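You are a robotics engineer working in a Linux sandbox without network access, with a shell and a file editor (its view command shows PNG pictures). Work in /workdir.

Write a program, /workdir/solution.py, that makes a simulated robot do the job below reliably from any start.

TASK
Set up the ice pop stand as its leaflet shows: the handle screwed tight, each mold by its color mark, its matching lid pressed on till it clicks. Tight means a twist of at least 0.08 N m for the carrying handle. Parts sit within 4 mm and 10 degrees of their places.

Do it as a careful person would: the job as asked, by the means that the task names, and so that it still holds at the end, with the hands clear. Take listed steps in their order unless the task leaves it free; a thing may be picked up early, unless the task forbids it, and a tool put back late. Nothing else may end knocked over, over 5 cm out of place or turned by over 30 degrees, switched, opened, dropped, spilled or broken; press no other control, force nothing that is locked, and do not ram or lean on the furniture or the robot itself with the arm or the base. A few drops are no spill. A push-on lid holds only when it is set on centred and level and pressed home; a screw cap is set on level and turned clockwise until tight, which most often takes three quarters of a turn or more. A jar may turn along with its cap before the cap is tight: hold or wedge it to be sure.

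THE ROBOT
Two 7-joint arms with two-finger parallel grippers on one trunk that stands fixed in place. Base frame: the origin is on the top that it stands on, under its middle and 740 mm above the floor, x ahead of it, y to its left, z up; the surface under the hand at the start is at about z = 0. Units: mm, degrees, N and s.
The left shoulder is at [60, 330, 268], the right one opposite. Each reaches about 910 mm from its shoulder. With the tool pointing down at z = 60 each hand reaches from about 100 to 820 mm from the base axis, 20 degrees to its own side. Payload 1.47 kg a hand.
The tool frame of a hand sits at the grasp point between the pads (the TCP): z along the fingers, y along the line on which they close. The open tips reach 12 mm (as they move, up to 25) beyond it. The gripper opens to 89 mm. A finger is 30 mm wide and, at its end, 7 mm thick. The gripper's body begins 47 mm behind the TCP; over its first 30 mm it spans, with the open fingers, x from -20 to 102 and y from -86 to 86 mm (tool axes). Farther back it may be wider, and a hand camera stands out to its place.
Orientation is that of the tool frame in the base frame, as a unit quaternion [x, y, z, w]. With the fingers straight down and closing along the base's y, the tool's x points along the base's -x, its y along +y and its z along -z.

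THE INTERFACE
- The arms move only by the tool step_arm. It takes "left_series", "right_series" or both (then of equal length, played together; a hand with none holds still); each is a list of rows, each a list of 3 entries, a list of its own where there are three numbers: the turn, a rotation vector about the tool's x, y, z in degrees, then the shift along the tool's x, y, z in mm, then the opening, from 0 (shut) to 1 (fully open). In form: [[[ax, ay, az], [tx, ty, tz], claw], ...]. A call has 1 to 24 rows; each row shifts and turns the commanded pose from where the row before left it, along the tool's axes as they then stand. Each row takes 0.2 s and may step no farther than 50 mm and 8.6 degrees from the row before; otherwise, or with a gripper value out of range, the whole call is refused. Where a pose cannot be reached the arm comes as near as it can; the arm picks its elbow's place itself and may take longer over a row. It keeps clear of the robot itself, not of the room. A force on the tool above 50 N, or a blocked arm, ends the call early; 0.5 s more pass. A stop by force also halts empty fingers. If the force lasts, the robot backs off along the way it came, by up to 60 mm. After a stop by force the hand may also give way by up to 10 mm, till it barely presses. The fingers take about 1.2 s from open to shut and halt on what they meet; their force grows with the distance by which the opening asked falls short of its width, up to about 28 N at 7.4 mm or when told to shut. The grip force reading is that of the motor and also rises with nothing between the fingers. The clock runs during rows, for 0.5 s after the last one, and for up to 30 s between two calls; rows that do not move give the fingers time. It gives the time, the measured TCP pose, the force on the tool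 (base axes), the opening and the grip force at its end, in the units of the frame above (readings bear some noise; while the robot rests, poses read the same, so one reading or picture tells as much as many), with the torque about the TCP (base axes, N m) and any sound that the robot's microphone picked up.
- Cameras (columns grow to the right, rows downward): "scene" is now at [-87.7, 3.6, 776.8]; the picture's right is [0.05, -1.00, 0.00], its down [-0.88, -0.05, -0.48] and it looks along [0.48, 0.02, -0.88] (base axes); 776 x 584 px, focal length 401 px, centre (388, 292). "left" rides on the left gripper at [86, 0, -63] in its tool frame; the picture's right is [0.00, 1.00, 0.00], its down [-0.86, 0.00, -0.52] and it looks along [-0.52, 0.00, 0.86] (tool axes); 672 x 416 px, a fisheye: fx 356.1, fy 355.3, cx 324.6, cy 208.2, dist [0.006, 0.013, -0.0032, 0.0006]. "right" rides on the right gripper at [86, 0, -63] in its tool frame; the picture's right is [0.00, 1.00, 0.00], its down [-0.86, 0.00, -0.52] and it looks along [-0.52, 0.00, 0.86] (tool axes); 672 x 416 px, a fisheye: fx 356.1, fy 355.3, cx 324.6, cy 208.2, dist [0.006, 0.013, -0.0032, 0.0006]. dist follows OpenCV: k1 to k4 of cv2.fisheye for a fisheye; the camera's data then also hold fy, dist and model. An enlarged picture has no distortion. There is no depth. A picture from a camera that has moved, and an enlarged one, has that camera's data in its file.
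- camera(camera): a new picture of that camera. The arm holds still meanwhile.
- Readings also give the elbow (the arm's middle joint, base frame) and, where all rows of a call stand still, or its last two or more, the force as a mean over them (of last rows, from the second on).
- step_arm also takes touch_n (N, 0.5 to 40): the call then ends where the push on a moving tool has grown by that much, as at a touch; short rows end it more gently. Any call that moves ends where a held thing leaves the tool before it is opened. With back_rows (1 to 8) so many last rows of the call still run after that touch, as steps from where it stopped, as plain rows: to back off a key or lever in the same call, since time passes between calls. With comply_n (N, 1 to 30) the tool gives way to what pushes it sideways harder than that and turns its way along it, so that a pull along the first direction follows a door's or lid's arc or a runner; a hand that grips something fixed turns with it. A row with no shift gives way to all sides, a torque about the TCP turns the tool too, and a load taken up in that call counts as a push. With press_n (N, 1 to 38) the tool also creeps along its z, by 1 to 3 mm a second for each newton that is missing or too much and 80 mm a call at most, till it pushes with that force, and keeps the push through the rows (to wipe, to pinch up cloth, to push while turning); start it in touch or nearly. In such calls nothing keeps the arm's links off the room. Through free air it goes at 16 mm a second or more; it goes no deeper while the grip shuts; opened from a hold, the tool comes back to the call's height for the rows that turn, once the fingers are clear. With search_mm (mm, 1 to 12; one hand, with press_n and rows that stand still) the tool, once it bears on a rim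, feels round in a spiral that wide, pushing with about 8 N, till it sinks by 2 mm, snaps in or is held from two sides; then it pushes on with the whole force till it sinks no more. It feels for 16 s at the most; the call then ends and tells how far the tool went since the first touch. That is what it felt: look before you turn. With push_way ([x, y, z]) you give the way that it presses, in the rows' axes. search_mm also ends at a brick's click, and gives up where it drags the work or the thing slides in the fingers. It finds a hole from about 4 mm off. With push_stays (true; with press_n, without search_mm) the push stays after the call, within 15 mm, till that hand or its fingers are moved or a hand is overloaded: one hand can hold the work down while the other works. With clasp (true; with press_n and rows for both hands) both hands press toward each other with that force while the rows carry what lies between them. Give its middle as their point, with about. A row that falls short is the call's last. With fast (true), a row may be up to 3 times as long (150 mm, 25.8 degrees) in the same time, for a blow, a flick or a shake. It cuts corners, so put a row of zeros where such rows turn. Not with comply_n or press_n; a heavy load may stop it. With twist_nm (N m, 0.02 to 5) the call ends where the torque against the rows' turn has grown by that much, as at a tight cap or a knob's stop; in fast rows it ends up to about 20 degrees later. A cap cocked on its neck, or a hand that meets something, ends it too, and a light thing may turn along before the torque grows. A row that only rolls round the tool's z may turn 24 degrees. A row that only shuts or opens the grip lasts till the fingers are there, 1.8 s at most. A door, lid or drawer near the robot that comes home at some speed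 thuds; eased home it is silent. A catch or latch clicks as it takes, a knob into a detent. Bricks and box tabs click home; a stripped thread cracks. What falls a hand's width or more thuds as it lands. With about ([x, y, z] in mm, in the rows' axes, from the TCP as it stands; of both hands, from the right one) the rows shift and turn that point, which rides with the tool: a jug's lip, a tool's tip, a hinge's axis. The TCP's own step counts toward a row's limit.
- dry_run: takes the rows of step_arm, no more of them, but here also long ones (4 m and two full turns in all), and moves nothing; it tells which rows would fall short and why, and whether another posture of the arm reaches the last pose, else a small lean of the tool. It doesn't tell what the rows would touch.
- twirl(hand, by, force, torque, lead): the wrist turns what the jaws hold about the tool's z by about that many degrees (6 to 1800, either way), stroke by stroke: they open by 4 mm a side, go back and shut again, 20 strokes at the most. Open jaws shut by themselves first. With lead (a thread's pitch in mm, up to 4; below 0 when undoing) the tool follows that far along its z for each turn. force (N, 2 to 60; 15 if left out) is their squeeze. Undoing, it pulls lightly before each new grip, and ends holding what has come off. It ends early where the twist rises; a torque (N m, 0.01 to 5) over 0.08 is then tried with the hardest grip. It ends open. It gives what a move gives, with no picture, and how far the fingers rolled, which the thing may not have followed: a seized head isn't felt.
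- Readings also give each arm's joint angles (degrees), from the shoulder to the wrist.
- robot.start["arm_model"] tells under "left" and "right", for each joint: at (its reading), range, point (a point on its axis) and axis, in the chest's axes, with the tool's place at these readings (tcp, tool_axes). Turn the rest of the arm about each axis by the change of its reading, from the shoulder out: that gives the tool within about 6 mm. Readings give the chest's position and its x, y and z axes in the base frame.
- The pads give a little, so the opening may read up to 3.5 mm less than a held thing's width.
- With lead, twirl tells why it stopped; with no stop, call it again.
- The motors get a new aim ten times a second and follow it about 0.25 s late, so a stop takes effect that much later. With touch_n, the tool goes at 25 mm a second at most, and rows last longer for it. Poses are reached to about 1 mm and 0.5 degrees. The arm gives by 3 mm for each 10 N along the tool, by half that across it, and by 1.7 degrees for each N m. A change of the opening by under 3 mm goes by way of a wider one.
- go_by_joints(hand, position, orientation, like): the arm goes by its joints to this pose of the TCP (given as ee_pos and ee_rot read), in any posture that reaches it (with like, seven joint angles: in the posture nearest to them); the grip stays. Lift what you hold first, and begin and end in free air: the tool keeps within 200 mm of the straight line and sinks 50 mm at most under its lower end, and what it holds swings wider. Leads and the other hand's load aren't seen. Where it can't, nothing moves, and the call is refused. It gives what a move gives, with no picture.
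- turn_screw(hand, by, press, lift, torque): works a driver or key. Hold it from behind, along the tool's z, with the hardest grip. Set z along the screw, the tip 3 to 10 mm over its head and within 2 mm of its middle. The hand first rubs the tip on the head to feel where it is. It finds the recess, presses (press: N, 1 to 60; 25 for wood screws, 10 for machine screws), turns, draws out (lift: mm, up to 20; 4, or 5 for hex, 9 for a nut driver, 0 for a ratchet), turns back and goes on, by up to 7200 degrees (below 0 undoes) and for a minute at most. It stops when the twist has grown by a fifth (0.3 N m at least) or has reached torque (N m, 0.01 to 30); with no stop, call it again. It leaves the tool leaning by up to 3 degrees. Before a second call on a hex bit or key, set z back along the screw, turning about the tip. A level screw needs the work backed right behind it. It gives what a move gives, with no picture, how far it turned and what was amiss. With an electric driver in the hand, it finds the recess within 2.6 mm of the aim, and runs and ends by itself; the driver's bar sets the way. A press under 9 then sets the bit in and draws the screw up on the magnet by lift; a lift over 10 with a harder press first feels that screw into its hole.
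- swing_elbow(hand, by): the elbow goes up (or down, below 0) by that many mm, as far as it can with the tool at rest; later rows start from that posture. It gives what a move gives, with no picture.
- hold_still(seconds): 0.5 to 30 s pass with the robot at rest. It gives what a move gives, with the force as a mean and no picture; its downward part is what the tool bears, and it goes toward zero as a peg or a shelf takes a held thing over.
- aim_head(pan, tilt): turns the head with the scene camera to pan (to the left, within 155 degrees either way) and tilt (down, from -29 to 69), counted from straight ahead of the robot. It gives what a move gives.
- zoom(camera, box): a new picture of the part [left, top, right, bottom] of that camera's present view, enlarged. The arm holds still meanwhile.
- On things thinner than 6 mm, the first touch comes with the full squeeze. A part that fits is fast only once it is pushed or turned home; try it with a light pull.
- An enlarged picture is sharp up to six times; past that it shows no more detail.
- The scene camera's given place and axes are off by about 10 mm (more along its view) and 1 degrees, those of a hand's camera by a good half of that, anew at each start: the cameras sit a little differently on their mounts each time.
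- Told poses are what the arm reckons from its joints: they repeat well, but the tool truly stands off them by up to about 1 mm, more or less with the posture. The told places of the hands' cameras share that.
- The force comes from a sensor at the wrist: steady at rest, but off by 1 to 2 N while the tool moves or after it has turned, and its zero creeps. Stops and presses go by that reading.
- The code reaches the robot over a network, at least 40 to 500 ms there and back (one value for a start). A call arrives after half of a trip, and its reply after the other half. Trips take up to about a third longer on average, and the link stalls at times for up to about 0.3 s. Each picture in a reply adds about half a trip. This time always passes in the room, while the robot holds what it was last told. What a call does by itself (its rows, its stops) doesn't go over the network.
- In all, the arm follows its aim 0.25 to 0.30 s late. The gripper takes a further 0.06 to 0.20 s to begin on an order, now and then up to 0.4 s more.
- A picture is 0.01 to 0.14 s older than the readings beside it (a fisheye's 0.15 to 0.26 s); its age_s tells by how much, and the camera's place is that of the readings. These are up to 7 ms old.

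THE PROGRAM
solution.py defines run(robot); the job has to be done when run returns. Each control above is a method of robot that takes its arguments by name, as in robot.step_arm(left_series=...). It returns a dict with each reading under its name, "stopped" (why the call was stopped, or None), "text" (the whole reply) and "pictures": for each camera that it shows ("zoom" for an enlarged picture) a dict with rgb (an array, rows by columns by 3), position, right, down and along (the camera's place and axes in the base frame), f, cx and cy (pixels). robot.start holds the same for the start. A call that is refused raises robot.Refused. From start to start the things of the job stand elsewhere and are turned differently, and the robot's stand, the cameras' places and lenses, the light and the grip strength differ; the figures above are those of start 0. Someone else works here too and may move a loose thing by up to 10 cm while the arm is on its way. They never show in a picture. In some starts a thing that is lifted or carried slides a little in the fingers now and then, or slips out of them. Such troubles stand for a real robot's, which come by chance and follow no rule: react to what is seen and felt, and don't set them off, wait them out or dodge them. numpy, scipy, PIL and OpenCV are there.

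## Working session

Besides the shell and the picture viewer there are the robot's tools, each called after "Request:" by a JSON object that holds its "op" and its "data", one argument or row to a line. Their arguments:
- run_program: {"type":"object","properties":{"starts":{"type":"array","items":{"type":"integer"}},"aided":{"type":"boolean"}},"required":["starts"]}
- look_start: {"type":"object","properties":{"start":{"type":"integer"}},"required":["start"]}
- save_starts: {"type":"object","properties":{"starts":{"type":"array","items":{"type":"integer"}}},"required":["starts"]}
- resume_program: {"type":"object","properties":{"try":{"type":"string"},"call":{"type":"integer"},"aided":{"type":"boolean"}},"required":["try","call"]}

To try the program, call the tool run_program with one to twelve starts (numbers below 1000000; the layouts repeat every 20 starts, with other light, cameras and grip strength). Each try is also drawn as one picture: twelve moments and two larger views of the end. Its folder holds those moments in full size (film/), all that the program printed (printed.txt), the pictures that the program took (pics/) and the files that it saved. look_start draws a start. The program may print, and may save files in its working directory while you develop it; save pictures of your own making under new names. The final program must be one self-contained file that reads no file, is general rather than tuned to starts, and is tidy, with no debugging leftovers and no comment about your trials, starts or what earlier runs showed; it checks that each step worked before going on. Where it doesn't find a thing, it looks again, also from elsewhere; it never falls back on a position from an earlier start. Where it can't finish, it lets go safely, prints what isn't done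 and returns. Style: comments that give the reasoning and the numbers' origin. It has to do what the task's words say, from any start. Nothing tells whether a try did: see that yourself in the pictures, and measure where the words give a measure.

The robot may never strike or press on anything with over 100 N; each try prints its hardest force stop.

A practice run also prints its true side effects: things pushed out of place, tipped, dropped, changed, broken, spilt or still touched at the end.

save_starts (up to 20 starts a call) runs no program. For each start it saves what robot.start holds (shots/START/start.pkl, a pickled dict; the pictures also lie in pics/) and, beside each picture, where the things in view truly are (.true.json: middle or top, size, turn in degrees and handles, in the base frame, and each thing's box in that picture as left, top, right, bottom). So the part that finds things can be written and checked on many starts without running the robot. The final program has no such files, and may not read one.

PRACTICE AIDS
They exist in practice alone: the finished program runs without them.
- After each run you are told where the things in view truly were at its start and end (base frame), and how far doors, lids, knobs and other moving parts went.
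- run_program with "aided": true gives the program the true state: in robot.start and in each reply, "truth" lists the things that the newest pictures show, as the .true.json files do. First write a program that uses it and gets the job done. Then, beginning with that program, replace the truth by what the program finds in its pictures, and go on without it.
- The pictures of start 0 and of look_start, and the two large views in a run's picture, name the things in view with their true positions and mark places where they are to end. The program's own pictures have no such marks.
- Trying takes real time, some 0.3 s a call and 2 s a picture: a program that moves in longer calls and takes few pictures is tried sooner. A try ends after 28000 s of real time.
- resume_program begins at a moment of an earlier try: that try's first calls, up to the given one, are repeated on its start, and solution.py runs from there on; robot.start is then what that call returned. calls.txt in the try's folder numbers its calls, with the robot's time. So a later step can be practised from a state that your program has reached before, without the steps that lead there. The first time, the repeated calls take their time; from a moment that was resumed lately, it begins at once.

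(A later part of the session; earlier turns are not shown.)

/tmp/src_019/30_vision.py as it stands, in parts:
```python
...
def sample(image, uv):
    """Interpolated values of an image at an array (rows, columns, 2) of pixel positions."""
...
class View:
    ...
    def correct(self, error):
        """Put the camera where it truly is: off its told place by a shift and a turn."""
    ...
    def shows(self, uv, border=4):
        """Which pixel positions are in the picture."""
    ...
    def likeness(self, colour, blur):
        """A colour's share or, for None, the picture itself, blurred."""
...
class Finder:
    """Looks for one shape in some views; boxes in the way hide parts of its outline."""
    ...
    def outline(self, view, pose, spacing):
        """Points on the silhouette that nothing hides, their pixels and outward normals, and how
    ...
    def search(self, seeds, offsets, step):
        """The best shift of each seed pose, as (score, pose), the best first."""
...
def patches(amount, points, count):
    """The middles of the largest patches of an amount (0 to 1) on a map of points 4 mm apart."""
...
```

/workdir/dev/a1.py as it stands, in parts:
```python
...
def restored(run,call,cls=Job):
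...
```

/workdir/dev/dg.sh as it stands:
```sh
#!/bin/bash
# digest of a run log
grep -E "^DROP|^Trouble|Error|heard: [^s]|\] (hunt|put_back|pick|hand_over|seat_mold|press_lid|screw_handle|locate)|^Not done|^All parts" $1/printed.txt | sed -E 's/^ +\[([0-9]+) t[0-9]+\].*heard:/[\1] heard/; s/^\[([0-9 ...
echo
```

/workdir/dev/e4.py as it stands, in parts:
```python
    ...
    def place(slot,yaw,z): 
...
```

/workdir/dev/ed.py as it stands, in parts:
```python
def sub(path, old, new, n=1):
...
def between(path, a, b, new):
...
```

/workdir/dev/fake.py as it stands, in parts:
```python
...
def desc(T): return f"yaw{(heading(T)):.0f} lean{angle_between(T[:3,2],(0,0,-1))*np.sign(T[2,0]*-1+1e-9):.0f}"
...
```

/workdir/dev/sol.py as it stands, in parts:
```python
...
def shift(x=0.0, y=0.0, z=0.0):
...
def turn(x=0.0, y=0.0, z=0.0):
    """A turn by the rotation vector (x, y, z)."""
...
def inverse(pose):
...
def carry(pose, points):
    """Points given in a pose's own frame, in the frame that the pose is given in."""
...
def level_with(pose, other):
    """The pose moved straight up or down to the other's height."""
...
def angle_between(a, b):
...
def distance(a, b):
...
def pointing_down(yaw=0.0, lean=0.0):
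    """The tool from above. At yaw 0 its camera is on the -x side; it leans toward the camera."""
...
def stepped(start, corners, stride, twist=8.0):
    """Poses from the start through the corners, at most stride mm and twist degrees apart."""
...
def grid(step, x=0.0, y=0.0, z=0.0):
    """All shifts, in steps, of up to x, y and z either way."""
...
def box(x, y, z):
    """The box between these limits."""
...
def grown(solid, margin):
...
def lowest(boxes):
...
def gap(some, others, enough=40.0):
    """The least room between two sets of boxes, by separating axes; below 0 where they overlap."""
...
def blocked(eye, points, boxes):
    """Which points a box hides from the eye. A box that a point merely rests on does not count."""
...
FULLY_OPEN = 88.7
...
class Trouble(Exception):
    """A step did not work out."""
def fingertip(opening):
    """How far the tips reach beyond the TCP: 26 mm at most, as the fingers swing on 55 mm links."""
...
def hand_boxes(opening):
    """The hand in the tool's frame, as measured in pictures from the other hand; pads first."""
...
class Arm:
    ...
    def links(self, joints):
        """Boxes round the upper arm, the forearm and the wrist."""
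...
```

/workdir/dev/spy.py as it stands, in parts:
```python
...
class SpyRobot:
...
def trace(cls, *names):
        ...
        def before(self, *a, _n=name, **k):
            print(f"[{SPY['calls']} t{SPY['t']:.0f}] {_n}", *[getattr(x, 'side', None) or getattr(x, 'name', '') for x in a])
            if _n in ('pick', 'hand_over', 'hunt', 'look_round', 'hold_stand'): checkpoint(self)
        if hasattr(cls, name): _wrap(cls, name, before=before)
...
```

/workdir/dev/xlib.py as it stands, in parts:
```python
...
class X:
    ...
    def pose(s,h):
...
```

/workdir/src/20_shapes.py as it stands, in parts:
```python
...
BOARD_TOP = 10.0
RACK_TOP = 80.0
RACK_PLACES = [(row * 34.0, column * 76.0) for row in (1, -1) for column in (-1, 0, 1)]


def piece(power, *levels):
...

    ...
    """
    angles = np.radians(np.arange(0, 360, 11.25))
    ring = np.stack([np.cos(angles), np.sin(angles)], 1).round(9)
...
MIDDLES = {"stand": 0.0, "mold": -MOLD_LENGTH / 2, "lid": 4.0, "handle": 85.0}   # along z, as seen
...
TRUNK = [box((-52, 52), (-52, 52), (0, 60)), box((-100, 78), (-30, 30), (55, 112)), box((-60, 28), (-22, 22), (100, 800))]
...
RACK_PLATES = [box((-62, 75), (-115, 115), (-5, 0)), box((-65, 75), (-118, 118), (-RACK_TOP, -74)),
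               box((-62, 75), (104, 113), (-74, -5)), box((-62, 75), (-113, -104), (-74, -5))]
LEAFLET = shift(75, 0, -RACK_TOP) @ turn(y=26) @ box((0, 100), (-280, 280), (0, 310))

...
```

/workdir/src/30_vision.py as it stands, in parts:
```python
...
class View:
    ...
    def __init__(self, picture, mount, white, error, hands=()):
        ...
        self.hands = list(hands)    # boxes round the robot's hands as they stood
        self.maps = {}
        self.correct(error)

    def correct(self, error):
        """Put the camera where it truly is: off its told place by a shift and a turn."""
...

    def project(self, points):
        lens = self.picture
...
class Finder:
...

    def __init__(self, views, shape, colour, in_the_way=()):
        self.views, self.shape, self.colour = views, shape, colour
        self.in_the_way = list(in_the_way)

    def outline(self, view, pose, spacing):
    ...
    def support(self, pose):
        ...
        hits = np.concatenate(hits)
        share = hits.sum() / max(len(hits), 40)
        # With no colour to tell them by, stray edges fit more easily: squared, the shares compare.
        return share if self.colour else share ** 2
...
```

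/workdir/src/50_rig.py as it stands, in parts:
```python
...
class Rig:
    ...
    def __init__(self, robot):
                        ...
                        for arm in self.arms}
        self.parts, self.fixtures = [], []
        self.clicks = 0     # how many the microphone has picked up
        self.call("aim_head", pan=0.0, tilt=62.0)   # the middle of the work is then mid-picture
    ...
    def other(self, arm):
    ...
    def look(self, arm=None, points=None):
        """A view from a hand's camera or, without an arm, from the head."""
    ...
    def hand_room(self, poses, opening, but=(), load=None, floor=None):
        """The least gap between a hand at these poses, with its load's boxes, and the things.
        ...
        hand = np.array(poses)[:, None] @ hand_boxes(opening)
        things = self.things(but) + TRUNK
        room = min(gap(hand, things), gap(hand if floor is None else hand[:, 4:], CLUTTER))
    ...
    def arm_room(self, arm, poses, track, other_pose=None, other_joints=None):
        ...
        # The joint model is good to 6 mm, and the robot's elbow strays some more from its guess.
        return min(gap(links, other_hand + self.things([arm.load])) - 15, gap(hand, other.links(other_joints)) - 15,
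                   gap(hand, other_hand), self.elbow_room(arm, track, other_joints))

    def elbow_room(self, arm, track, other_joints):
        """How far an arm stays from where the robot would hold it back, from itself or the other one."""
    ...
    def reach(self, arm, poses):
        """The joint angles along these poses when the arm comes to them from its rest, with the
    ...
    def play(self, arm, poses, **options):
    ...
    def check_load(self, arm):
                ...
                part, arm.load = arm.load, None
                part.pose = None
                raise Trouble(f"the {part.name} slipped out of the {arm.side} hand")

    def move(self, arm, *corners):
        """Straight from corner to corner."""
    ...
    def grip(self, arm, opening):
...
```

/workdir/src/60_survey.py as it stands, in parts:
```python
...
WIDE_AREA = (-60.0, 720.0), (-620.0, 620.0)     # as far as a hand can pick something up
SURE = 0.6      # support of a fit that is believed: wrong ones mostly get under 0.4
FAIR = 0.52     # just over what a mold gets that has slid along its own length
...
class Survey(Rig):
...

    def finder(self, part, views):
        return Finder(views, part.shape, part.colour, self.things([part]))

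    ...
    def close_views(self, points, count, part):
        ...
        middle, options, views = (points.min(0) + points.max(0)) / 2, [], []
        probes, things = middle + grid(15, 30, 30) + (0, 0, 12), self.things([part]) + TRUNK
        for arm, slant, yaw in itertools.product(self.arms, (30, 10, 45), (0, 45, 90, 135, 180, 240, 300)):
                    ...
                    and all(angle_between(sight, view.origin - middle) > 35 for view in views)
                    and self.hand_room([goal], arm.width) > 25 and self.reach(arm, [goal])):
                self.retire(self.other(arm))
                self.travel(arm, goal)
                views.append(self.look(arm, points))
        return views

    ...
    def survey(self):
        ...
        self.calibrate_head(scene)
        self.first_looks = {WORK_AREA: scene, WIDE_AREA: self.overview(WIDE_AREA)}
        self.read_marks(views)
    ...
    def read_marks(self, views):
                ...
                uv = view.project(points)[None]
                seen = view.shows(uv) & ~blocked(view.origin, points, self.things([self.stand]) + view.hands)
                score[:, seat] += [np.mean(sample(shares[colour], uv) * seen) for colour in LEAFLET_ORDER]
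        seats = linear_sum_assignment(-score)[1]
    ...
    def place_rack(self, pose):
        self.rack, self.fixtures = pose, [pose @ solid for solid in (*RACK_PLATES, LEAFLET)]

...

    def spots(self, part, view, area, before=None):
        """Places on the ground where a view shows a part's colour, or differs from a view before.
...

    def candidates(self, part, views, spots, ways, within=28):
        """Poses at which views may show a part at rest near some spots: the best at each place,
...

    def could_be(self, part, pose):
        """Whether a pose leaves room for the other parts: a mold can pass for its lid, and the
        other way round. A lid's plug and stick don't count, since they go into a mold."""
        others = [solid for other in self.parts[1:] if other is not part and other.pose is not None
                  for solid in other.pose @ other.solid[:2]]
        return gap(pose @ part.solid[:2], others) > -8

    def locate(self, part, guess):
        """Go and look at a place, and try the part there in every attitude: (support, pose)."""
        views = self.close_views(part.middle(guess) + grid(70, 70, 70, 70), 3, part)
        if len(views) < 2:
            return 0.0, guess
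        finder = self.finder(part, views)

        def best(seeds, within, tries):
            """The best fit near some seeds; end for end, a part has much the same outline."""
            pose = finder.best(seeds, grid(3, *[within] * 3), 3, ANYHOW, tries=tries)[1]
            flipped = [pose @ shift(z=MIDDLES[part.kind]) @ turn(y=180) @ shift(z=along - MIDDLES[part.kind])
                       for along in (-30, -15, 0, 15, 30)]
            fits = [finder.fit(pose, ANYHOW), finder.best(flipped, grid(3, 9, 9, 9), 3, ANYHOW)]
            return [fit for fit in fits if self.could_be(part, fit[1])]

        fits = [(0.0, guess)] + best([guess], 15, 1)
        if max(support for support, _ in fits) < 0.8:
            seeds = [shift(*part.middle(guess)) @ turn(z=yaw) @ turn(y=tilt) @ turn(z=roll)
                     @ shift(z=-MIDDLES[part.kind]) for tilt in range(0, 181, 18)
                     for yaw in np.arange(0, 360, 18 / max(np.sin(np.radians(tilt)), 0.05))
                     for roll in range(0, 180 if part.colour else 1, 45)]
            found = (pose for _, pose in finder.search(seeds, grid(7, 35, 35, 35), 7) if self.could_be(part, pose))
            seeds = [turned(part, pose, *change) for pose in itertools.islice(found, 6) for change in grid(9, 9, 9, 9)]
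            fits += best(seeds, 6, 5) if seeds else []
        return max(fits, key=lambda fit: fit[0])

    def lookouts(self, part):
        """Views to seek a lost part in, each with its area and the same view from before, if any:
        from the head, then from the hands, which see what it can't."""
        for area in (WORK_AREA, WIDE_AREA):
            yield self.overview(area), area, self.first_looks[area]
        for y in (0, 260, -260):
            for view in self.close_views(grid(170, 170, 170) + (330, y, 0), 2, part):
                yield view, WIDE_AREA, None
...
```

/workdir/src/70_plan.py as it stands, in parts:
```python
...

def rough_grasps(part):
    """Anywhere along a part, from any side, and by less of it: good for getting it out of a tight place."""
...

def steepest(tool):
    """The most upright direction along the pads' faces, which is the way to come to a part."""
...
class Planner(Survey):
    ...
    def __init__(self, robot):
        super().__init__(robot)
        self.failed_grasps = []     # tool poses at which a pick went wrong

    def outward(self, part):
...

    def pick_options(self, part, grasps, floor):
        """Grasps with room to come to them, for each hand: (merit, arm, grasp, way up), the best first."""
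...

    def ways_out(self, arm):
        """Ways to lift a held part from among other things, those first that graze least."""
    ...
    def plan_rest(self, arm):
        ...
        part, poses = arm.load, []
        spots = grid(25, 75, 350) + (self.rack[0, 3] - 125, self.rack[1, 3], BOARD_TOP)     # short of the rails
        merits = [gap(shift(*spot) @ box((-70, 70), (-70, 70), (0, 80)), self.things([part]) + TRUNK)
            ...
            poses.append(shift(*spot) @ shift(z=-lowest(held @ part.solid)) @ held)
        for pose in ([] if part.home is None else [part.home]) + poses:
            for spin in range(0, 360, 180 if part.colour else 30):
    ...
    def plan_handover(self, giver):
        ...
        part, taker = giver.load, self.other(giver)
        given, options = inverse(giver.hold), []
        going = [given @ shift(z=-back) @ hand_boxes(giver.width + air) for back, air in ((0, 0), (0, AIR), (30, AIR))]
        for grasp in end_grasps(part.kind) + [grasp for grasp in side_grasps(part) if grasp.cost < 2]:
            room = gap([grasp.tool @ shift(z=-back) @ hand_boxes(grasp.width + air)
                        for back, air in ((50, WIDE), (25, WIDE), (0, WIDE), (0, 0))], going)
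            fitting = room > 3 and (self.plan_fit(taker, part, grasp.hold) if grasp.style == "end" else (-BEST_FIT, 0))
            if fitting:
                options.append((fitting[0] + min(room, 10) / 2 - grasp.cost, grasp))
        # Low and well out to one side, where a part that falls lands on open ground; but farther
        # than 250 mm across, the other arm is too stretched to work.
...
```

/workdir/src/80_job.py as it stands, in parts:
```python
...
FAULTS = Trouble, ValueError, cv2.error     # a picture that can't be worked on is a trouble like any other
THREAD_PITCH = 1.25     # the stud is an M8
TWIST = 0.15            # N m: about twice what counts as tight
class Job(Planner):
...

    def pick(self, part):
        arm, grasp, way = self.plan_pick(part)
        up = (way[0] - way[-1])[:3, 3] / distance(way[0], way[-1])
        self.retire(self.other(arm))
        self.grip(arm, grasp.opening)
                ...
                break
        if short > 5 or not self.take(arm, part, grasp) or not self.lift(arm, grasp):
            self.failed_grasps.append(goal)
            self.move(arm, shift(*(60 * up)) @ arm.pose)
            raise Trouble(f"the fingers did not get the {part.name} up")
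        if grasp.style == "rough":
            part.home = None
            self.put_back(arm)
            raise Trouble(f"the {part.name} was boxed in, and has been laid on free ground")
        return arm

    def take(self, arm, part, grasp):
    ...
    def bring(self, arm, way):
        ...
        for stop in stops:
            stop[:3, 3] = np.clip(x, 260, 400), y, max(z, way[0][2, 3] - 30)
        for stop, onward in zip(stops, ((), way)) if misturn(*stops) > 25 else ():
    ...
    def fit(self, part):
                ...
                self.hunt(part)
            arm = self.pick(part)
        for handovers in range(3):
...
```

```bash
cd /workdir/dev && cat > /tmp/e.py <<'E'
from ed import *
# ---------------- vision
sub('30_vision.py','''        self.maps = {}
        self.correct(error)
''','''        self.maps = {}
        self.fresh = None           # where it differs from an earlier picture, from 0 to 1
        self.correct(error)
''')
sub('30_vision.py','''    def project(self, points):''','''    def compare(self, before):
        """Mark what has changed since a picture from the same place; searches then heed only that.
        Grain and soft shadows change a pixel by under 0.05 of white."""
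        if before.image.shape == self.image.shape:
            change = np.abs(cv2.GaussianBlur(self.image - before.image, (0, 0), 1.0)).max(2)
            self.fresh = cv2.dilate(np.clip(10 * change - 0.5, 0, 1), np.ones((7, 7)))
        return self

    def project(self, points):''')
sub('30_vision.py','''    def __init__(self, views, shape, colour, in_the_way=()):
        self.views, self.shape, self.colour = views, shape, colour
        self.in_the_way = list(in_the_way)
''','''    def __init__(self, views, shape, colour, in_the_way=(), least_seen=0.0):
        self.views, self.shape, self.colour = views, shape, colour
        self.in_the_way = list(in_the_way)
        self.least_seen = least_seen    # if a smaller share of the outline is in view, support suffers
''')
sub('30_vision.py','''        seen = view.shows(uv)
        # A mostly hidden''','''        if view.fresh is not None:
            across *= 0.2 + 0.8 * sample(view.fresh, uv)
        seen = view.shows(uv)
        # A mostly hidden''')
sub('30_vision.py','''        share = hits.sum() / max(len(hits), 40)
''','''        whole = sum(self.outline(view, pose, 3.0)[3] for view in self.views) if self.least_seen else 0
        share = hits.sum() / max(len(hits), 40, self.least_seen * whole)
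''')
# ---------------- leaflet hides nothing
sub('20_shapes.py','box((0, 100), (-280, 280), (0, 310))','box((0, 100), (-250, 240), (0, 310))')
sub('50_rig.py','''        self.parts, self.fixtures = [], []
''','''        self.parts = []
        self.fixtures, self.leaflet = [], []    # boxes; the leaflet's is wide of the mark, so it hides nothing
''')
sub('50_rig.py','things = self.things(but) + TRUNK','things = self.things(but) + self.leaflet + TRUNK')
sub('50_rig.py','''        return min(gap(links, other_hand + self.things([arm.load])) - 15, gap(hand, other.links(other_joints)) - 15,
                   gap(hand, other_hand), self.elbow_room(arm, track, other_joints))''','''        return min(gap(links, other_hand + self.things([arm.load]) + self.leaflet) - 15,
                   gap(hand, other.links(other_joints)) - 15, gap(hand, other_hand),
                   self.elbow_room(arm, track, other_joints))''')
sub('60_survey.py','self.rack, self.fixtures = pose, [pose @ solid for solid in (*RACK_PLATES, LEAFLET)]',
    'self.rack, self.fixtures, self.leaflet = pose, [pose @ plate for plate in RACK_PLATES], [pose @ LEAFLET]')
sub('50_rig.py','''                part.pose = None
                raise Trouble(f"the {part.name} slipped''','''                part.pose = None
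                self.grip(arm, 12.0)    # till it opens, the robot goes on reporting the loss
                raise Trouble(f"the {part.name} slipped''')
# ---------------- survey
sub('60_survey.py','''SURE = 0.6      # support''','''CERTAIN = 0.8   # support that ends a search
SURE = 0.6      # support''')
sub('60_survey.py','''    def finder(self, part, views):
        return Finder(views, part.shape, part.colour, self.things([part]))''','''    def finder(self, part, views, least_seen=0.0):
        return Finder(views, part.shape, part.colour, self.things([part]), least_seen)''')
sub('60_survey.py','''        probes, things = middle + grid(15, 30, 30) + (0, 0, 12), self.things([part]) + TRUNK''','''        probes, things = middle + grid(15, 30, 30) + (0, 0, 12), self.things([part]) + self.leaflet + TRUNK''')
sub('60_survey.py','''                    and self.hand_room([goal], arm.width) > 25 and self.reach(arm, [goal])):
                self.retire(self.other(arm))
                self.travel(arm, goal)
                views.append(self.look(arm, points))
''','''                    and self.hand_room([goal], FULLY_OPEN) > 25 and self.reach(arm, [goal])):
                self.retire(self.other(arm))
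                with contextlib.suppress(Trouble):
                    self.travel(arm, goal)
                    if arm.opening < FULLY_OPEN:    # shut fingers are in the middle of the picture
                        self.grip(arm, FULLY_OPEN)
                    views.append(self.look(arm, points))
''')
sub('60_survey.py','''        self.first_looks = {WORK_AREA: scene, WIDE_AREA: self.overview(WIDE_AREA)}''','''        self.first_looks = {area: self.overview(area) for area in (WORK_AREA, WIDE_AREA)}''')
between('60_survey.py','    def spots(self','    def candidates','''    def spots(self, part, view, area):
        """Places on the ground where a view shows a part's colour, or has changed.

        The handle has no colour: with no view from before it may be anywhere.
        """
        if not part.colour and view.fresh is None:
            return self.ground(area, 56.0).reshape(-1, 3)
        points = self.ground(area, 4.0) + (0, 0, 15)
        uv = view.project(points)
        amount = view.shows(uv)
        if part.colour:     # all but the colour of its twin, which is known
            for solid in self.things([part, self.stand])[len(self.fixtures):] + view.hands:
                amount &= ~blocked(view.origin, points.reshape(-1, 3), [grown(solid, 4)]).reshape(amount.shape)
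            amount = amount * sample(view.likeness(part.colour, 1.0), uv)
        if view.fresh is not None:
            amount = amount * np.maximum(sample(view.fresh, uv), 0.35 if part.colour else 0)
        return patches(amount, points, 6 if part.colour else 12) - (0, 0, 15)

''')
between('60_survey.py','    def could_be(self',None,'''    def could_be(self, part, pose):
        """Whether a pose is above the table and leaves room for the other parts: a mold can pass for
        its lid, and the other way round. A lid's plug and stick don't count, as they go into a mold."""
        others = [solid for other in self.parts[1:] if other is not part and other.pose is not None
                  for solid in other.pose @ other.solid[:2]]
        return lowest(pose @ part.solid) > -8 and gap(pose @ part.solid[:2], others) > -8

    def locate(self, part, guess, eye):
        """Go and look at a part that may have been seen from an eye: (support, pose)."""
        middle, half = part.middle(guess), shift(z=MIDDLES[part.kind])
        views = self.close_views(middle + grid(85, 85, 85, 85), 3, part)
        if len(views) < 2:
            return 0.0, guess
        finder = self.finder(part, views, least_seen=0.5)

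        def refined(seeds, within):
            """The best fit near some seeds, and the same end for end, which has much the same outline."""
            fit = finder.best(seeds, grid(3, within, within, within), 3, ANYHOW, tries=5)
            flipped = [fit[1] @ half @ turn(y=180) @ shift(z=along) @ inverse(half) for along in range(-30, 31, 15)]
            return [fit, finder.best(flipped, grid(3, 9, 9, 9), 3, ANYHOW)]

        def best_of(fits):
            return max([(0.0, guess)] + [fit for fit in fits if self.could_be(part, fit[1])], key=lambda fit: fit[0])

        # If it lies on something, it is nearer to the eye than was thought, or one end of it is.
        sight = (eye - middle) / np.linalg.norm(eye - middle)
        seeds = [shift(*(nearer * sight)) @ turned(part, guess, *(tilt * np.cross(guess[:3, 2], sight)))
                 for nearer in range(-18, 64, 9) for tilt in range(-32, 33, 8)]
        best = best_of([finder.fit(guess, ANYHOW)] + refined(seeds, 9))
        if best[0] > CERTAIN:
            return best
        attitudes = [shift(*middle) @ turn(z=yaw) @ turn(y=tilt) @ turn(z=roll) @ inverse(half)
                     for tilt in range(0, 181, 18) for yaw in np.arange(0, 360, 18 / max(np.sin(np.radians(tilt)), 0.05))
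                     for roll in range(0, 180 if part.colour else 1, 45)]
        found = (pose for _, pose in finder.search(attitudes, grid(7, 35, 35, 35), 7) if self.could_be(part, pose))
        seeds = [turned(part, pose, *change) for pose in itertools.islice(found, 6) for change in grid(9, 9, 9, 9)]
        return best_of([best] + refined(seeds + [guess], 6))

    def lookouts(self, part):
        """Views to seek a lost part in, each with its area: from the head, which knows what has
        changed, then from the hands, which see what it can't."""
        for area in (WORK_AREA, WIDE_AREA):
            yield self.overview(area).compare(self.first_looks[area]), area
        for y in (0, 260, -260):
            for view in self.close_views(grid(170, 170, 170) + (330, y, 0), 2, part):
                yield view, WIDE_AREA

    def guesses(self, part, view, area):
        """Poses of a lost part that are worth a closer look, the likeliest first."""
        def fitting(poses, needed):
            fits = [self.finder(part, [view], least_seen=0.5).fit(pose, ANYHOW) for pose in poses if pose is not None]
            return [pose for support, pose in fits if support > needed and self.could_be(part, pose)]

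        # It may have dropped into its seat, or back to where it came from.
        yield from fitting([self.seat(part), part.home], SURE)
        spots = self.spots(part, view, area)
        found = fitting(self.candidates(part, [view], spots, RESTING[part.kind]), 0.25)
        yield from found[:1]
        # Wedged or half hidden, it fits no way of resting, but it still shows as a patch.
        if len(spots) and part.colour:
            yield resting(part, spots[0], RESTING[part.kind][0], 0)
        yield from found[1:2 if part.colour else 3]

    def hunt(self, part):
        """Find a lost part, however it lies."""
        tried, best = [], (0.0, None)
        for view, area in self.lookouts(part):
            for guess in self.guesses(part, view, area):
                if all(np.linalg.norm(part.middle(guess) - spot) > 25 for spot in tried):
                    tried.append(part.middle(guess))
                    best = max(best, self.locate(part, guess, view.origin), key=lambda fit: fit[0])
                    if best[0] > (SURE if part.colour else CERTAIN):
                        break
            if best[0] > SURE:
                break
        if best[0] < FAIR:
            raise Trouble(f"the {part.name} was not found")
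        part.pose = best[1]


''')

# ---------------- plan
between('70_plan.py','def rough_grasps','def steepest','''def skin(part):
    """Points all over a part's sides, in its own frame, 3 mm apart along it."""
    rings = [points.reshape(-1, RING, 3) for points in part.shape]
    return np.concatenate([np.linspace(a, b, 2 + int(abs(a[0, 2] - b[0, 2]) / 3)).reshape(-1, 3)
                           for levels in rings for a, b in zip(levels, levels[1:])])


def rough_grasps(part):
    """Anywhere along a part and from any side: only good for getting it out of a tight place."""
    grasps, body = [], skin(part)
    for along, side, yaw, lean, roll in itertools.product(
            np.linspace(body[:, 2].min(), body[:, 2].max(), 9), range(0, 360, 90), (0, 180),
            range(-90, 90, 15), (0, 12, -12)):
        tool = shift(z=along) @ turn(z=side) @ turn(y=90) @ turn(x=roll) @ pointing_down(yaw, lean)
        slant = angle_between((part.pose @ tool)[:3, 2], (0, 0, -1))
        x, y, z = carry(inverse(tool), body).T
        for bite in (26, 18, 13) if slant < 65 else ():
            tips = z[np.abs(x) < 16].min() + bite
            inner, outer = y[(np.abs(x) < 10) & (z < tips - 8)], y[(np.abs(x) < 17) & (z < tips + 5)]
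            # Unless its widest place is well inside the pads, they squeeze it out.
            if len(inner) and np.ptp(inner) > np.ptp(outer) - 2:
                width, cost = np.ptp(outer), abs(roll) / 6 + slant / 25 + abs(along - MIDDLES[part.kind]) / 20 + 60 / bite
                grasps.append(Grasp(tool @ shift(0, outer.min() + width / 2, tips - fingertip(width)), width, cost, "rough"))
    return grasps


def room_between(given, width, grasp):
    """The room between a hand that holds a part and then leaves, and one that comes to a grasp."""
    going = [given @ shift(z=-back) @ hand_boxes(width + air) for back, air in ((0, 0), (0, AIR), (30, AIR))]
    return gap(going, [grasp.tool @ shift(z=-back) @ hand_boxes(grasp.width + air)
                       for back, air in ((50, WIDE), (25, WIDE), (0, WIDE), (0, 0))])


''')
sub('20_shapes.py','''    angles = np.radians(np.arange(0, 360, 11.25))''','''    angles = np.arange(RING) * 2 * np.pi / RING''')
sub('20_shapes.py','''RACK_PLACES = [(row * 34.0, column * 76.0) for row in (1, -1) for column in (-1, 0, 1)]
''','''RACK_PLACES = [(row * 34.0, column * 76.0) for row in (1, -1) for column in (-1, 0, 1)]
RING = 32               # points round each level of a piece
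''')
sub('70_plan.py','''        self.failed_grasps = []     # tool poses at which a pick went wrong
''','''        self.misses = []    # of each pick or drag that went wrong: where the part's middle was, and the tool's goal
''')
between('70_plan.py','    def pick_options','    def ways_out','''    def fittings(self, arm, part):
        """The grasps by the top end with which an arm can fit a part: (merit, grasp), the best first."""
        found = [(self.plan_fit(arm, part, grasp.hold), grasp) for grasp in end_grasps(part.kind)]
        return sorted(((fit[0], grasp) for fit, grasp in found if fit), key=lambda option: -option[0])

    def missed(self, tool):
        """How often it has gone wrong with the tool about there."""
        return sum(distance(tool, goal) < 15 and angle_between(tool[:3, 2], goal[:3, 2]) < 14 for _, goal in self.misses)

    def pick_options(self, part, grasps, floor):
        """Grasps with room to come to them, for each hand: (merit, arm, grasp, way down), the best first."""
        options = []
        for grasp in grasps:
            tool = part.pose @ grasp.tool
            if self.hand_room([tool], grasp.opening, [part], floor=floor) < 1:
                continue
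            for up in (steepest(tool), -tool[:3, 2])[:1 + (grasp.style == "rough")]:
                poses = [shift(*(up * height)) @ tool for height in range(90, -1, -15)]
                room = min(self.hand_room(poses, opening, [part], floor=floor)
                           for opening in (grasp.opening, grasp.width))
                if room > 1:
                    merit = min(room, 9) - grasp.cost + 20 * (grasp.style == "end") - 6 * self.missed(tool)
                    options += [(merit + 0.02 * arm.sign * tool[1, 3], arm, grasp, poses) for arm in self.arms]
                    break
        return sorted(options, key=lambda option: -option[0])

    def plan_pick(self, part):
        """The hand, grasp and way down to take a part with: by its top end if that leads to the seat,
        else by its side, so that the other hand can take that end. None if it is boxed in."""
        fittings = {arm: self.fittings(arm, part) for arm in self.arms}
        if not any(fittings.values()):
            raise Trouble(f"there is no room to fit the {part.name}")
        floor = carry(part.pose, np.concatenate(part.shape))[:, 2].min()
        lifted = np.array([shift(z=up) @ part.pose for up in range(15, 90, 15)])[:, None] @ part.solid
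        grasps = end_grasps(part.kind) + (side_grasps(part, floor) if gap(lifted, self.things([part])) > -3 else [])
        grasps = [grasp for grasp in grasps if angle_between((part.pose @ grasp.tool)[:3, 2], (0, 0, -1)) < 50]
        best, plan = -np.inf, None
        for merit, arm, grasp, poses in self.pick_options(part, grasps, floor):
            if best >= merit + BEST_FIT:
                break
            if grasp.style == "end":
                onward = (more for more, end in fittings[arm] if np.allclose(end.tool, grasp.tool))
            else:
                onward = (more for more, end in fittings[self.other(arm)] if room_between(grasp.tool, grasp.width, end) > 7)
            merit += next(onward, -np.inf)
            if merit > best and self.reach(arm, poses):
                best, plan = merit, (arm, grasp, poses)
        return plan

    def plan_rough_pick(self, part):
        """The same, with any grasp that lifts the part out."""
        floor = min(lowest(part.pose @ part.solid), BOARD_TOP) + 1
        for _, arm, grasp, poses in self.pick_options(part, rough_grasps(part), floor):
            if gap(np.array(poses)[:, None] @ hand_boxes(grasp.opening)[2:], part.pose @ part.solid) > 0:
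                if self.reach(arm, poses):
                    return arm, grasp, poses
        return None

    def openness(self, part, solid):
        """How good a place is for a part's boxes: free all round, short of the boards' rails, and
        not too near the robot or too far out."""
        spot = solid[0, :3, 3]
        astray = np.linalg.norm(spot[:2] - np.clip(spot[:2], (220, -280), (max(260, self.rack[0, 3] - 70), 280)))
        return gap(solid, self.things([part]) + self.leaflet + TRUNK, enough=30.0) - astray / 5

    def plan_drag(self, part):
        """The hand and its way to slide a lying part into the open, with shut fingers pressed on its back."""
        points, solid, things = carry(part.pose, skin(part)), part.pose @ part.solid, self.things([part])
        spot = *part.middle()[:2], points[np.linalg.norm((points - part.middle())[:, :2], axis=1) < 14, 2].max()
        slides = []
        for yaw, length in itertools.product(range(0, 360, 20), (40, 75, 110)):
            slide = shift(*(length * turn(z=yaw)[:3, 0]))
            swept = np.array(stepped(np.eye(4), [slide], 8))[:, None] @ solid
            if gap(swept, things) > min(gap(solid, things), 0) - 2:
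                repeats = sum(np.linalg.norm((goal[:2, 3] - carry(slide, spot)[:2])) < 30 for _, goal in self.misses)
                slides.append((self.openness(part, slide @ solid) - length / 15 - 20 * repeats, slide))
        if angle_between(part.pose[:3, 2], (0, 0, 1)) < 30 or spot[2] - points[:, 2].min() > 60:
            return None     # it would only be knocked over
        for _, slide in sorted(slides, key=lambda option: -option[0])[:12]:
            for lean, yaw in itertools.product((0, 20, -20, 40, -40), range(0, 360, 30)):
                tool = shift(*spot) @ pointing_down(yaw, lean) @ shift(-16 * np.sign(lean), 0, -fingertip(0))
                way = [shift(z=80) @ tool, tool, slide @ tool, shift(z=80) @ slide @ tool]
                if self.hand_room(stepped(way[0], way, 12), 0, [part], floor=0) > 4:
                    for arm in sorted(self.arms, key=lambda arm: -arm.sign * spot[1]):
                        if self.reach(arm, way):
                            return arm, None, way
        return None

''')
between('70_plan.py','        spots = grid(25, 75, 350)','        for pose in ([] if part.home','''        spots = sorted(grid(25, 125, 350) + (300, 0, BOARD_TOP), key=lambda spot: abs(spot[1] - 200 * arm.sign) / 20
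                       - self.openness(part, np.array([shift(*spot) @ box((-50, 50), (-50, 50), (0, 80))])))
        for spot in spots[:4]:
            poses += [resting(part, spot, way, yaw) for way in RESTING[part.kind] for yaw in range(0, 360, 45)]
        for spot, lean, yaw in itertools.product(spots[:2], (0, 30, -30), range(0, 360, 90)):
            held = pointing_down(yaw, lean) @ arm.hold
            poses.append(shift(*spot) @ shift(z=-lowest(held @ part.solid)) @ held)
''')
between('70_plan.py','        given, options = inverse(giver.hold), []','        # Low and well out','''        given, options = inverse(giver.hold), []
        by_the_side = [(-BEST_FIT, grasp) for grasp in side_grasps(part) if grasp.cost < 2]
        for merit, grasp in self.fittings(taker, part) + by_the_side:
            room = room_between(given, giver.width, grasp)
            if room > 3:
                options.append((merit + min(room, 10) / 2 - grasp.cost, grasp))
''')

# ---------------- job
between('80_job.py','    def pick(self','        self.retire(self.other(arm))','''    def fetch(self, part):
        """Take a part up; gives the arm that holds it. If it is boxed in, or each miss calls for
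        something new, it is first lifted or dragged out."""
        planners = self.plan_pick, self.plan_pick, self.plan_rough_pick, self.plan_drag
        plans = itertools.cycle(filter(None, (planner(part) for planner in planners)))
        misses = sum(np.linalg.norm(middle - part.middle()) < 30 for middle, _ in self.misses)
        plan = next(itertools.islice(plans, misses, None), None)
        if not plan:
            part.home, part.pose = part.pose, None
            raise Trouble(f"there is no room to take the {part.name}")
        arm, grasp, way = plan
        if not grasp:
            self.drag(part, arm, way)
        else:
            self.pick(part, arm, grasp, way)
            if grasp.style != "rough":
                return arm
            part.home = None
            self.put_back(arm)
        raise Trouble(f"the {part.name} had to be moved into the open first")

    def drag(self, part, arm, way):
        self.misses.append((part.middle(), way[2]))     # if it stays where it is
        self.retire(self.other(arm))
        self.grip(arm, 0.0)
        self.travel(arm, *way)
        if 3 < self.feel(arm, shift(z=-10) @ way[1], force=3.0) < 20:
            self.play(arm, stepped(arm.pose, [level_with(way[2], arm.pose)], 4), press_n=DRAG_FORCE,
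                      push_way=(arm.pose[:3, :3].T @ (0, 0, -1)).tolist())
        part.home, part.pose = way[2] @ inverse(way[1]) @ part.pose, None
        self.move(arm, shift(z=80) @ arm.pose)

    def pick(self, part, arm, grasp, way):
        up = (way[0] - way[-1])[:3, 3] / distance(way[0], way[-1])
''')
sub('80_job.py','''        if short > 5 or not self.take(arm, part, grasp) or not self.lift(arm, grasp):
            self.failed_grasps.append(goal)
            self.move(arm, shift(*(60 * up)) @ arm.pose)
            raise Trouble(f"the fingers did not get the {part.name} up")
        if grasp.style == "rough":
            part.home = None
            self.put_back(arm)
            raise Trouble(f"the {part.name} was boxed in, and has been laid on free ground")
        return arm
''','''        self.misses.append((part.middle(), goal))   # till it is up
        if short > 5 or not self.take(arm, part, grasp) or not self.lift(arm, grasp):
            self.move(arm, shift(*(60 * up)) @ arm.pose)
            raise Trouble(f"the fingers did not get the {part.name} up")
        self.misses = []
''')
sub('80_job.py','arm = self.pick(part)','arm = self.fetch(part)')
sub('80_job.py','THREAD_PITCH = ','DRAG_FORCE = 5.0        # N: well over the 1 to 2 N by which the force reading is off\nTHREAD_PITCH = ')
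sub('80_job.py','stop[:3, 3] = np.clip(x, 260, 400), y,','stop[:3, 3] = np.clip(x, 260, max(300, self.rack[0, 3] - 100)), y,')
sub('/workdir/dev/full.py',"'pick', ","'fetch', 'pick', 'drag', ")
sub('/workdir/dev/spy.py',"if _n in ('pick', ","if _n in ('fetch', ")
sub('/workdir/dev/spy.py',"or getattr(x, 'name', '') for x in a]","or getattr(x, 'name', '') or getattr(x, 'style', '') for x in a]")
sub('/workdir/dev/dg.sh',"|pick|","|pick|drag|")
E
PYTHONPATH=. python3 /tmp/e.py && bash build.sh dev/spy.py dev/full.py && cat > r4.py <<'E'
from a1 import *
for run,call,name in (('020_start111',174,'pink mold'),('020_start111',218,'pink mold'),('020_start111',356,'green mold'),('020_start111',377,'green mold'),('020_start112',372,'green mold'),('020_start112',414,'green mold'),('019_start108',277,'green mold'),('020_start113',240,'pink mold'),('020_start113',319,'purple mold'),('020_start113',154,'blue mold'),('020_start112',250,'purple mold')):
    job,f,st=restored(run,call,FakeJob); part=[p for p in job.parts if p.name==name][0]
    print(run,call,name,part.middle().round(),'axis',part.pose[:3,2],'x',part.pose[:3,0])
    for pl in (job.plan_pick,job.plan_rough_pick,job.plan_drag):
        t0=time.time(); r=pl(part)
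        print('    ',pl.__name__,r and (r[0].side,r[1] and (r[1].style,round(r[1].width),round(r[1].cost,1)),r[2][-1][:3,3].round().tolist() if r[1] else (r[2][2]-r[2][1])[:2,3].round().tolist(),desc(r[2][1])),f'{time.time()-t0:.0f}s')
E
python3 r4.py 2>&1 | sed 's/np.float64//g'
```

```text
020_start111 174 pink mold [ 360. -167.   22.] axis [0.21 0.98 0.03] x [ 0.    0.03 -1.  ]
     plan_pick None 1s
     plan_rough_pick ('right', ('rough', 46, (6.3)), [367.0, -137.0, 46.0], 'yaw78 lean2') 1s
     plan_drag ('left', None, [13.0, -74.0], 'yaw-0 lean0') 0s
020_start111 218 pink mold [ 338. -163.   22.] axis [0.07 1.   0.03] x [-0.    0.03 -1.  ]
     plan_pick None 1s
     plan_rough_pick None 1s
     plan_drag ('right', None, [31.0, -26.0], 'yaw-0 lean0') 0s
020_start111 356 green mold [322. 130.  22.] axis [0.88 0.47 0.06] x [ 0.47 -0.88 -0.01]
     plan_pick None 1s
     plan_rough_pick ('left', ('rough', 23, (3.0)), [330.0, 135.0, 44.0], 'yaw-152 lean-3') 1s
     plan_drag ('left', None, [20.0, 35.0], 'yaw-0 lean0') 0s
020_start111 377 green mold [314. 129.  14.] axis [0.98 0.22 0.02] x [-0.05  0.13  0.99]
     plan_pick None 1s
     plan_rough_pick None 1s
     plan_drag ('left', None, [-7.0, 39.0], 'yaw-0 lean0') 0s
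020_start112 372 green mold [362. 158.  22.] axis [0.84 0.54 0.03] x [ 0.02  0.01 -1.  ]
     plan_pick None 1s
     plan_rough_pick ('left', ('rough', 46, (5.5)), [393.0, 178.0, 43.0], 'yaw32 lean-13') 1s
     plan_drag ('right', None, [-103.0, 38.0], 'yaw-0 lean0') 0s
020_start112 414 green mold [380. 147.  22.] axis [0.91 0.4  0.02] x [-0.03 -0.    1.  ]
     plan_pick None 1s
     plan_rough_pick None 1s
     plan_drag ('right', None, [-103.0, 38.0], 'yaw-0 lean0') 0s
019_start108 277 green mold [376.  86.  31.] axis [-0.42  0.82 -0.38] x [-0.87 -0.49 -0.09]
     plan_pick None 1s
     plan_rough_pick None 1s
     plan_drag None 0s
020_start113 240 pink mold [ 399. -196.   32.] axis [ 0.79 -0.61  0.05] x [-0.61 -0.79 -0.01]
     plan_pick ('right', ('side', 22, 2.0), [388.0, -188.0, 49.0], 'yaw-38 lean3') 1s
     plan_rough_pick ('right', ('rough', 22, (2.4)), [398.0, -196.0, 53.0], 'yaw142 lean-3') 1s
     plan_drag ('left', None, [-38.0, -65.0], 'yaw-0 lean0') 0s
020_start113 319 purple mold [160. 208.  22.] axis [ 0.54 -0.84  0.06] x [-0.84 -0.55 -0.01]
     plan_pick None 4s
     plan_rough_pick ('left', ('rough', 23, (3.3)), [169.0, 194.0, 49.0], 'yaw-57 lean-12') 1s
     plan_drag ('right', None, [40.0, 0.0], 'yaw60 lean20') 1s
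020_start113 154 blue mold [345.  -7.  48.] axis [ 0.14 -0.99  0.02] x [0.05 0.03 1.  ]
     plan_pick None 1s
     plan_rough_pick None 1s
     plan_drag None 3s
020_start112 250 purple mold [273. 218.  22.] axis [ 0.98 -0.2   0.03] x [-0.03  0.    1.  ]
     plan_pick None 1s
     plan_rough_pick ('left', ('rough', 46, (5.5)), [314.0, 209.0, 41.0], 'yaw169 lean-2') 1s
     plan_drag ('right', None, [-70.0, -26.0], 'yaw-0 lean0') 0s
```

```bash
cd /workdir && wc -l src/*.py && ls dev runs | head -120
```

```text
   159 src/10_geometry.py
    87 src/20_shapes.py
   325 src/30_vision.py
   161 src/40_arm.py
   213 src/50_rig.py
   442 src/60_survey.py
   310 src/70_plan.py
   383 src/80_job.py
  2080 total
dev:
_res.py
a1.py
a2.py
a3.py
a4.py
a5.py
a6.py
b1.py
build.sh
c1.py
cal6.pkl
cal6b.pkl
cal6c.pkl
dg.sh
dimfit.py
drop.py
e1.py
e2.py
e3.py
e4.py
e5.py
e6.py
e7.py
e9.py
ed.py
fake.py
full.py
hs.py
hs2.py
hs3.py
hs4.py
inhand.py
m1.py
m2.py
r1.py
r2.py
r3.py
r4.py
recal.py
rect.py
refit.py
resid.py
resume.py
seg.sh
show.py
sol.py
spy.py
stats.py
t1.py
t10.py
t11.py
t12.py
t13.py
t14.py
t2.py
t3.py
t4.py
t5.py
t6.py
t7.py
t8.py
t9.py
wire.py
xlib.py

runs:
002_start0
003_start0
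004_start0
005_start6
006_start6
007_start6
008_start6
009_start6
010_start6
011_start14
012_start6
013_start6
014_start6
015_start6
016_start21
016_start34
016_start45
017_start101
017_start102
017_start103
017_start104
017_start105
017_start107
017_start108
017_start109
018_start7
019_start104
019_start107
019_start108
019_start109
020_start111
020_start112
020_start113
020_start116
```

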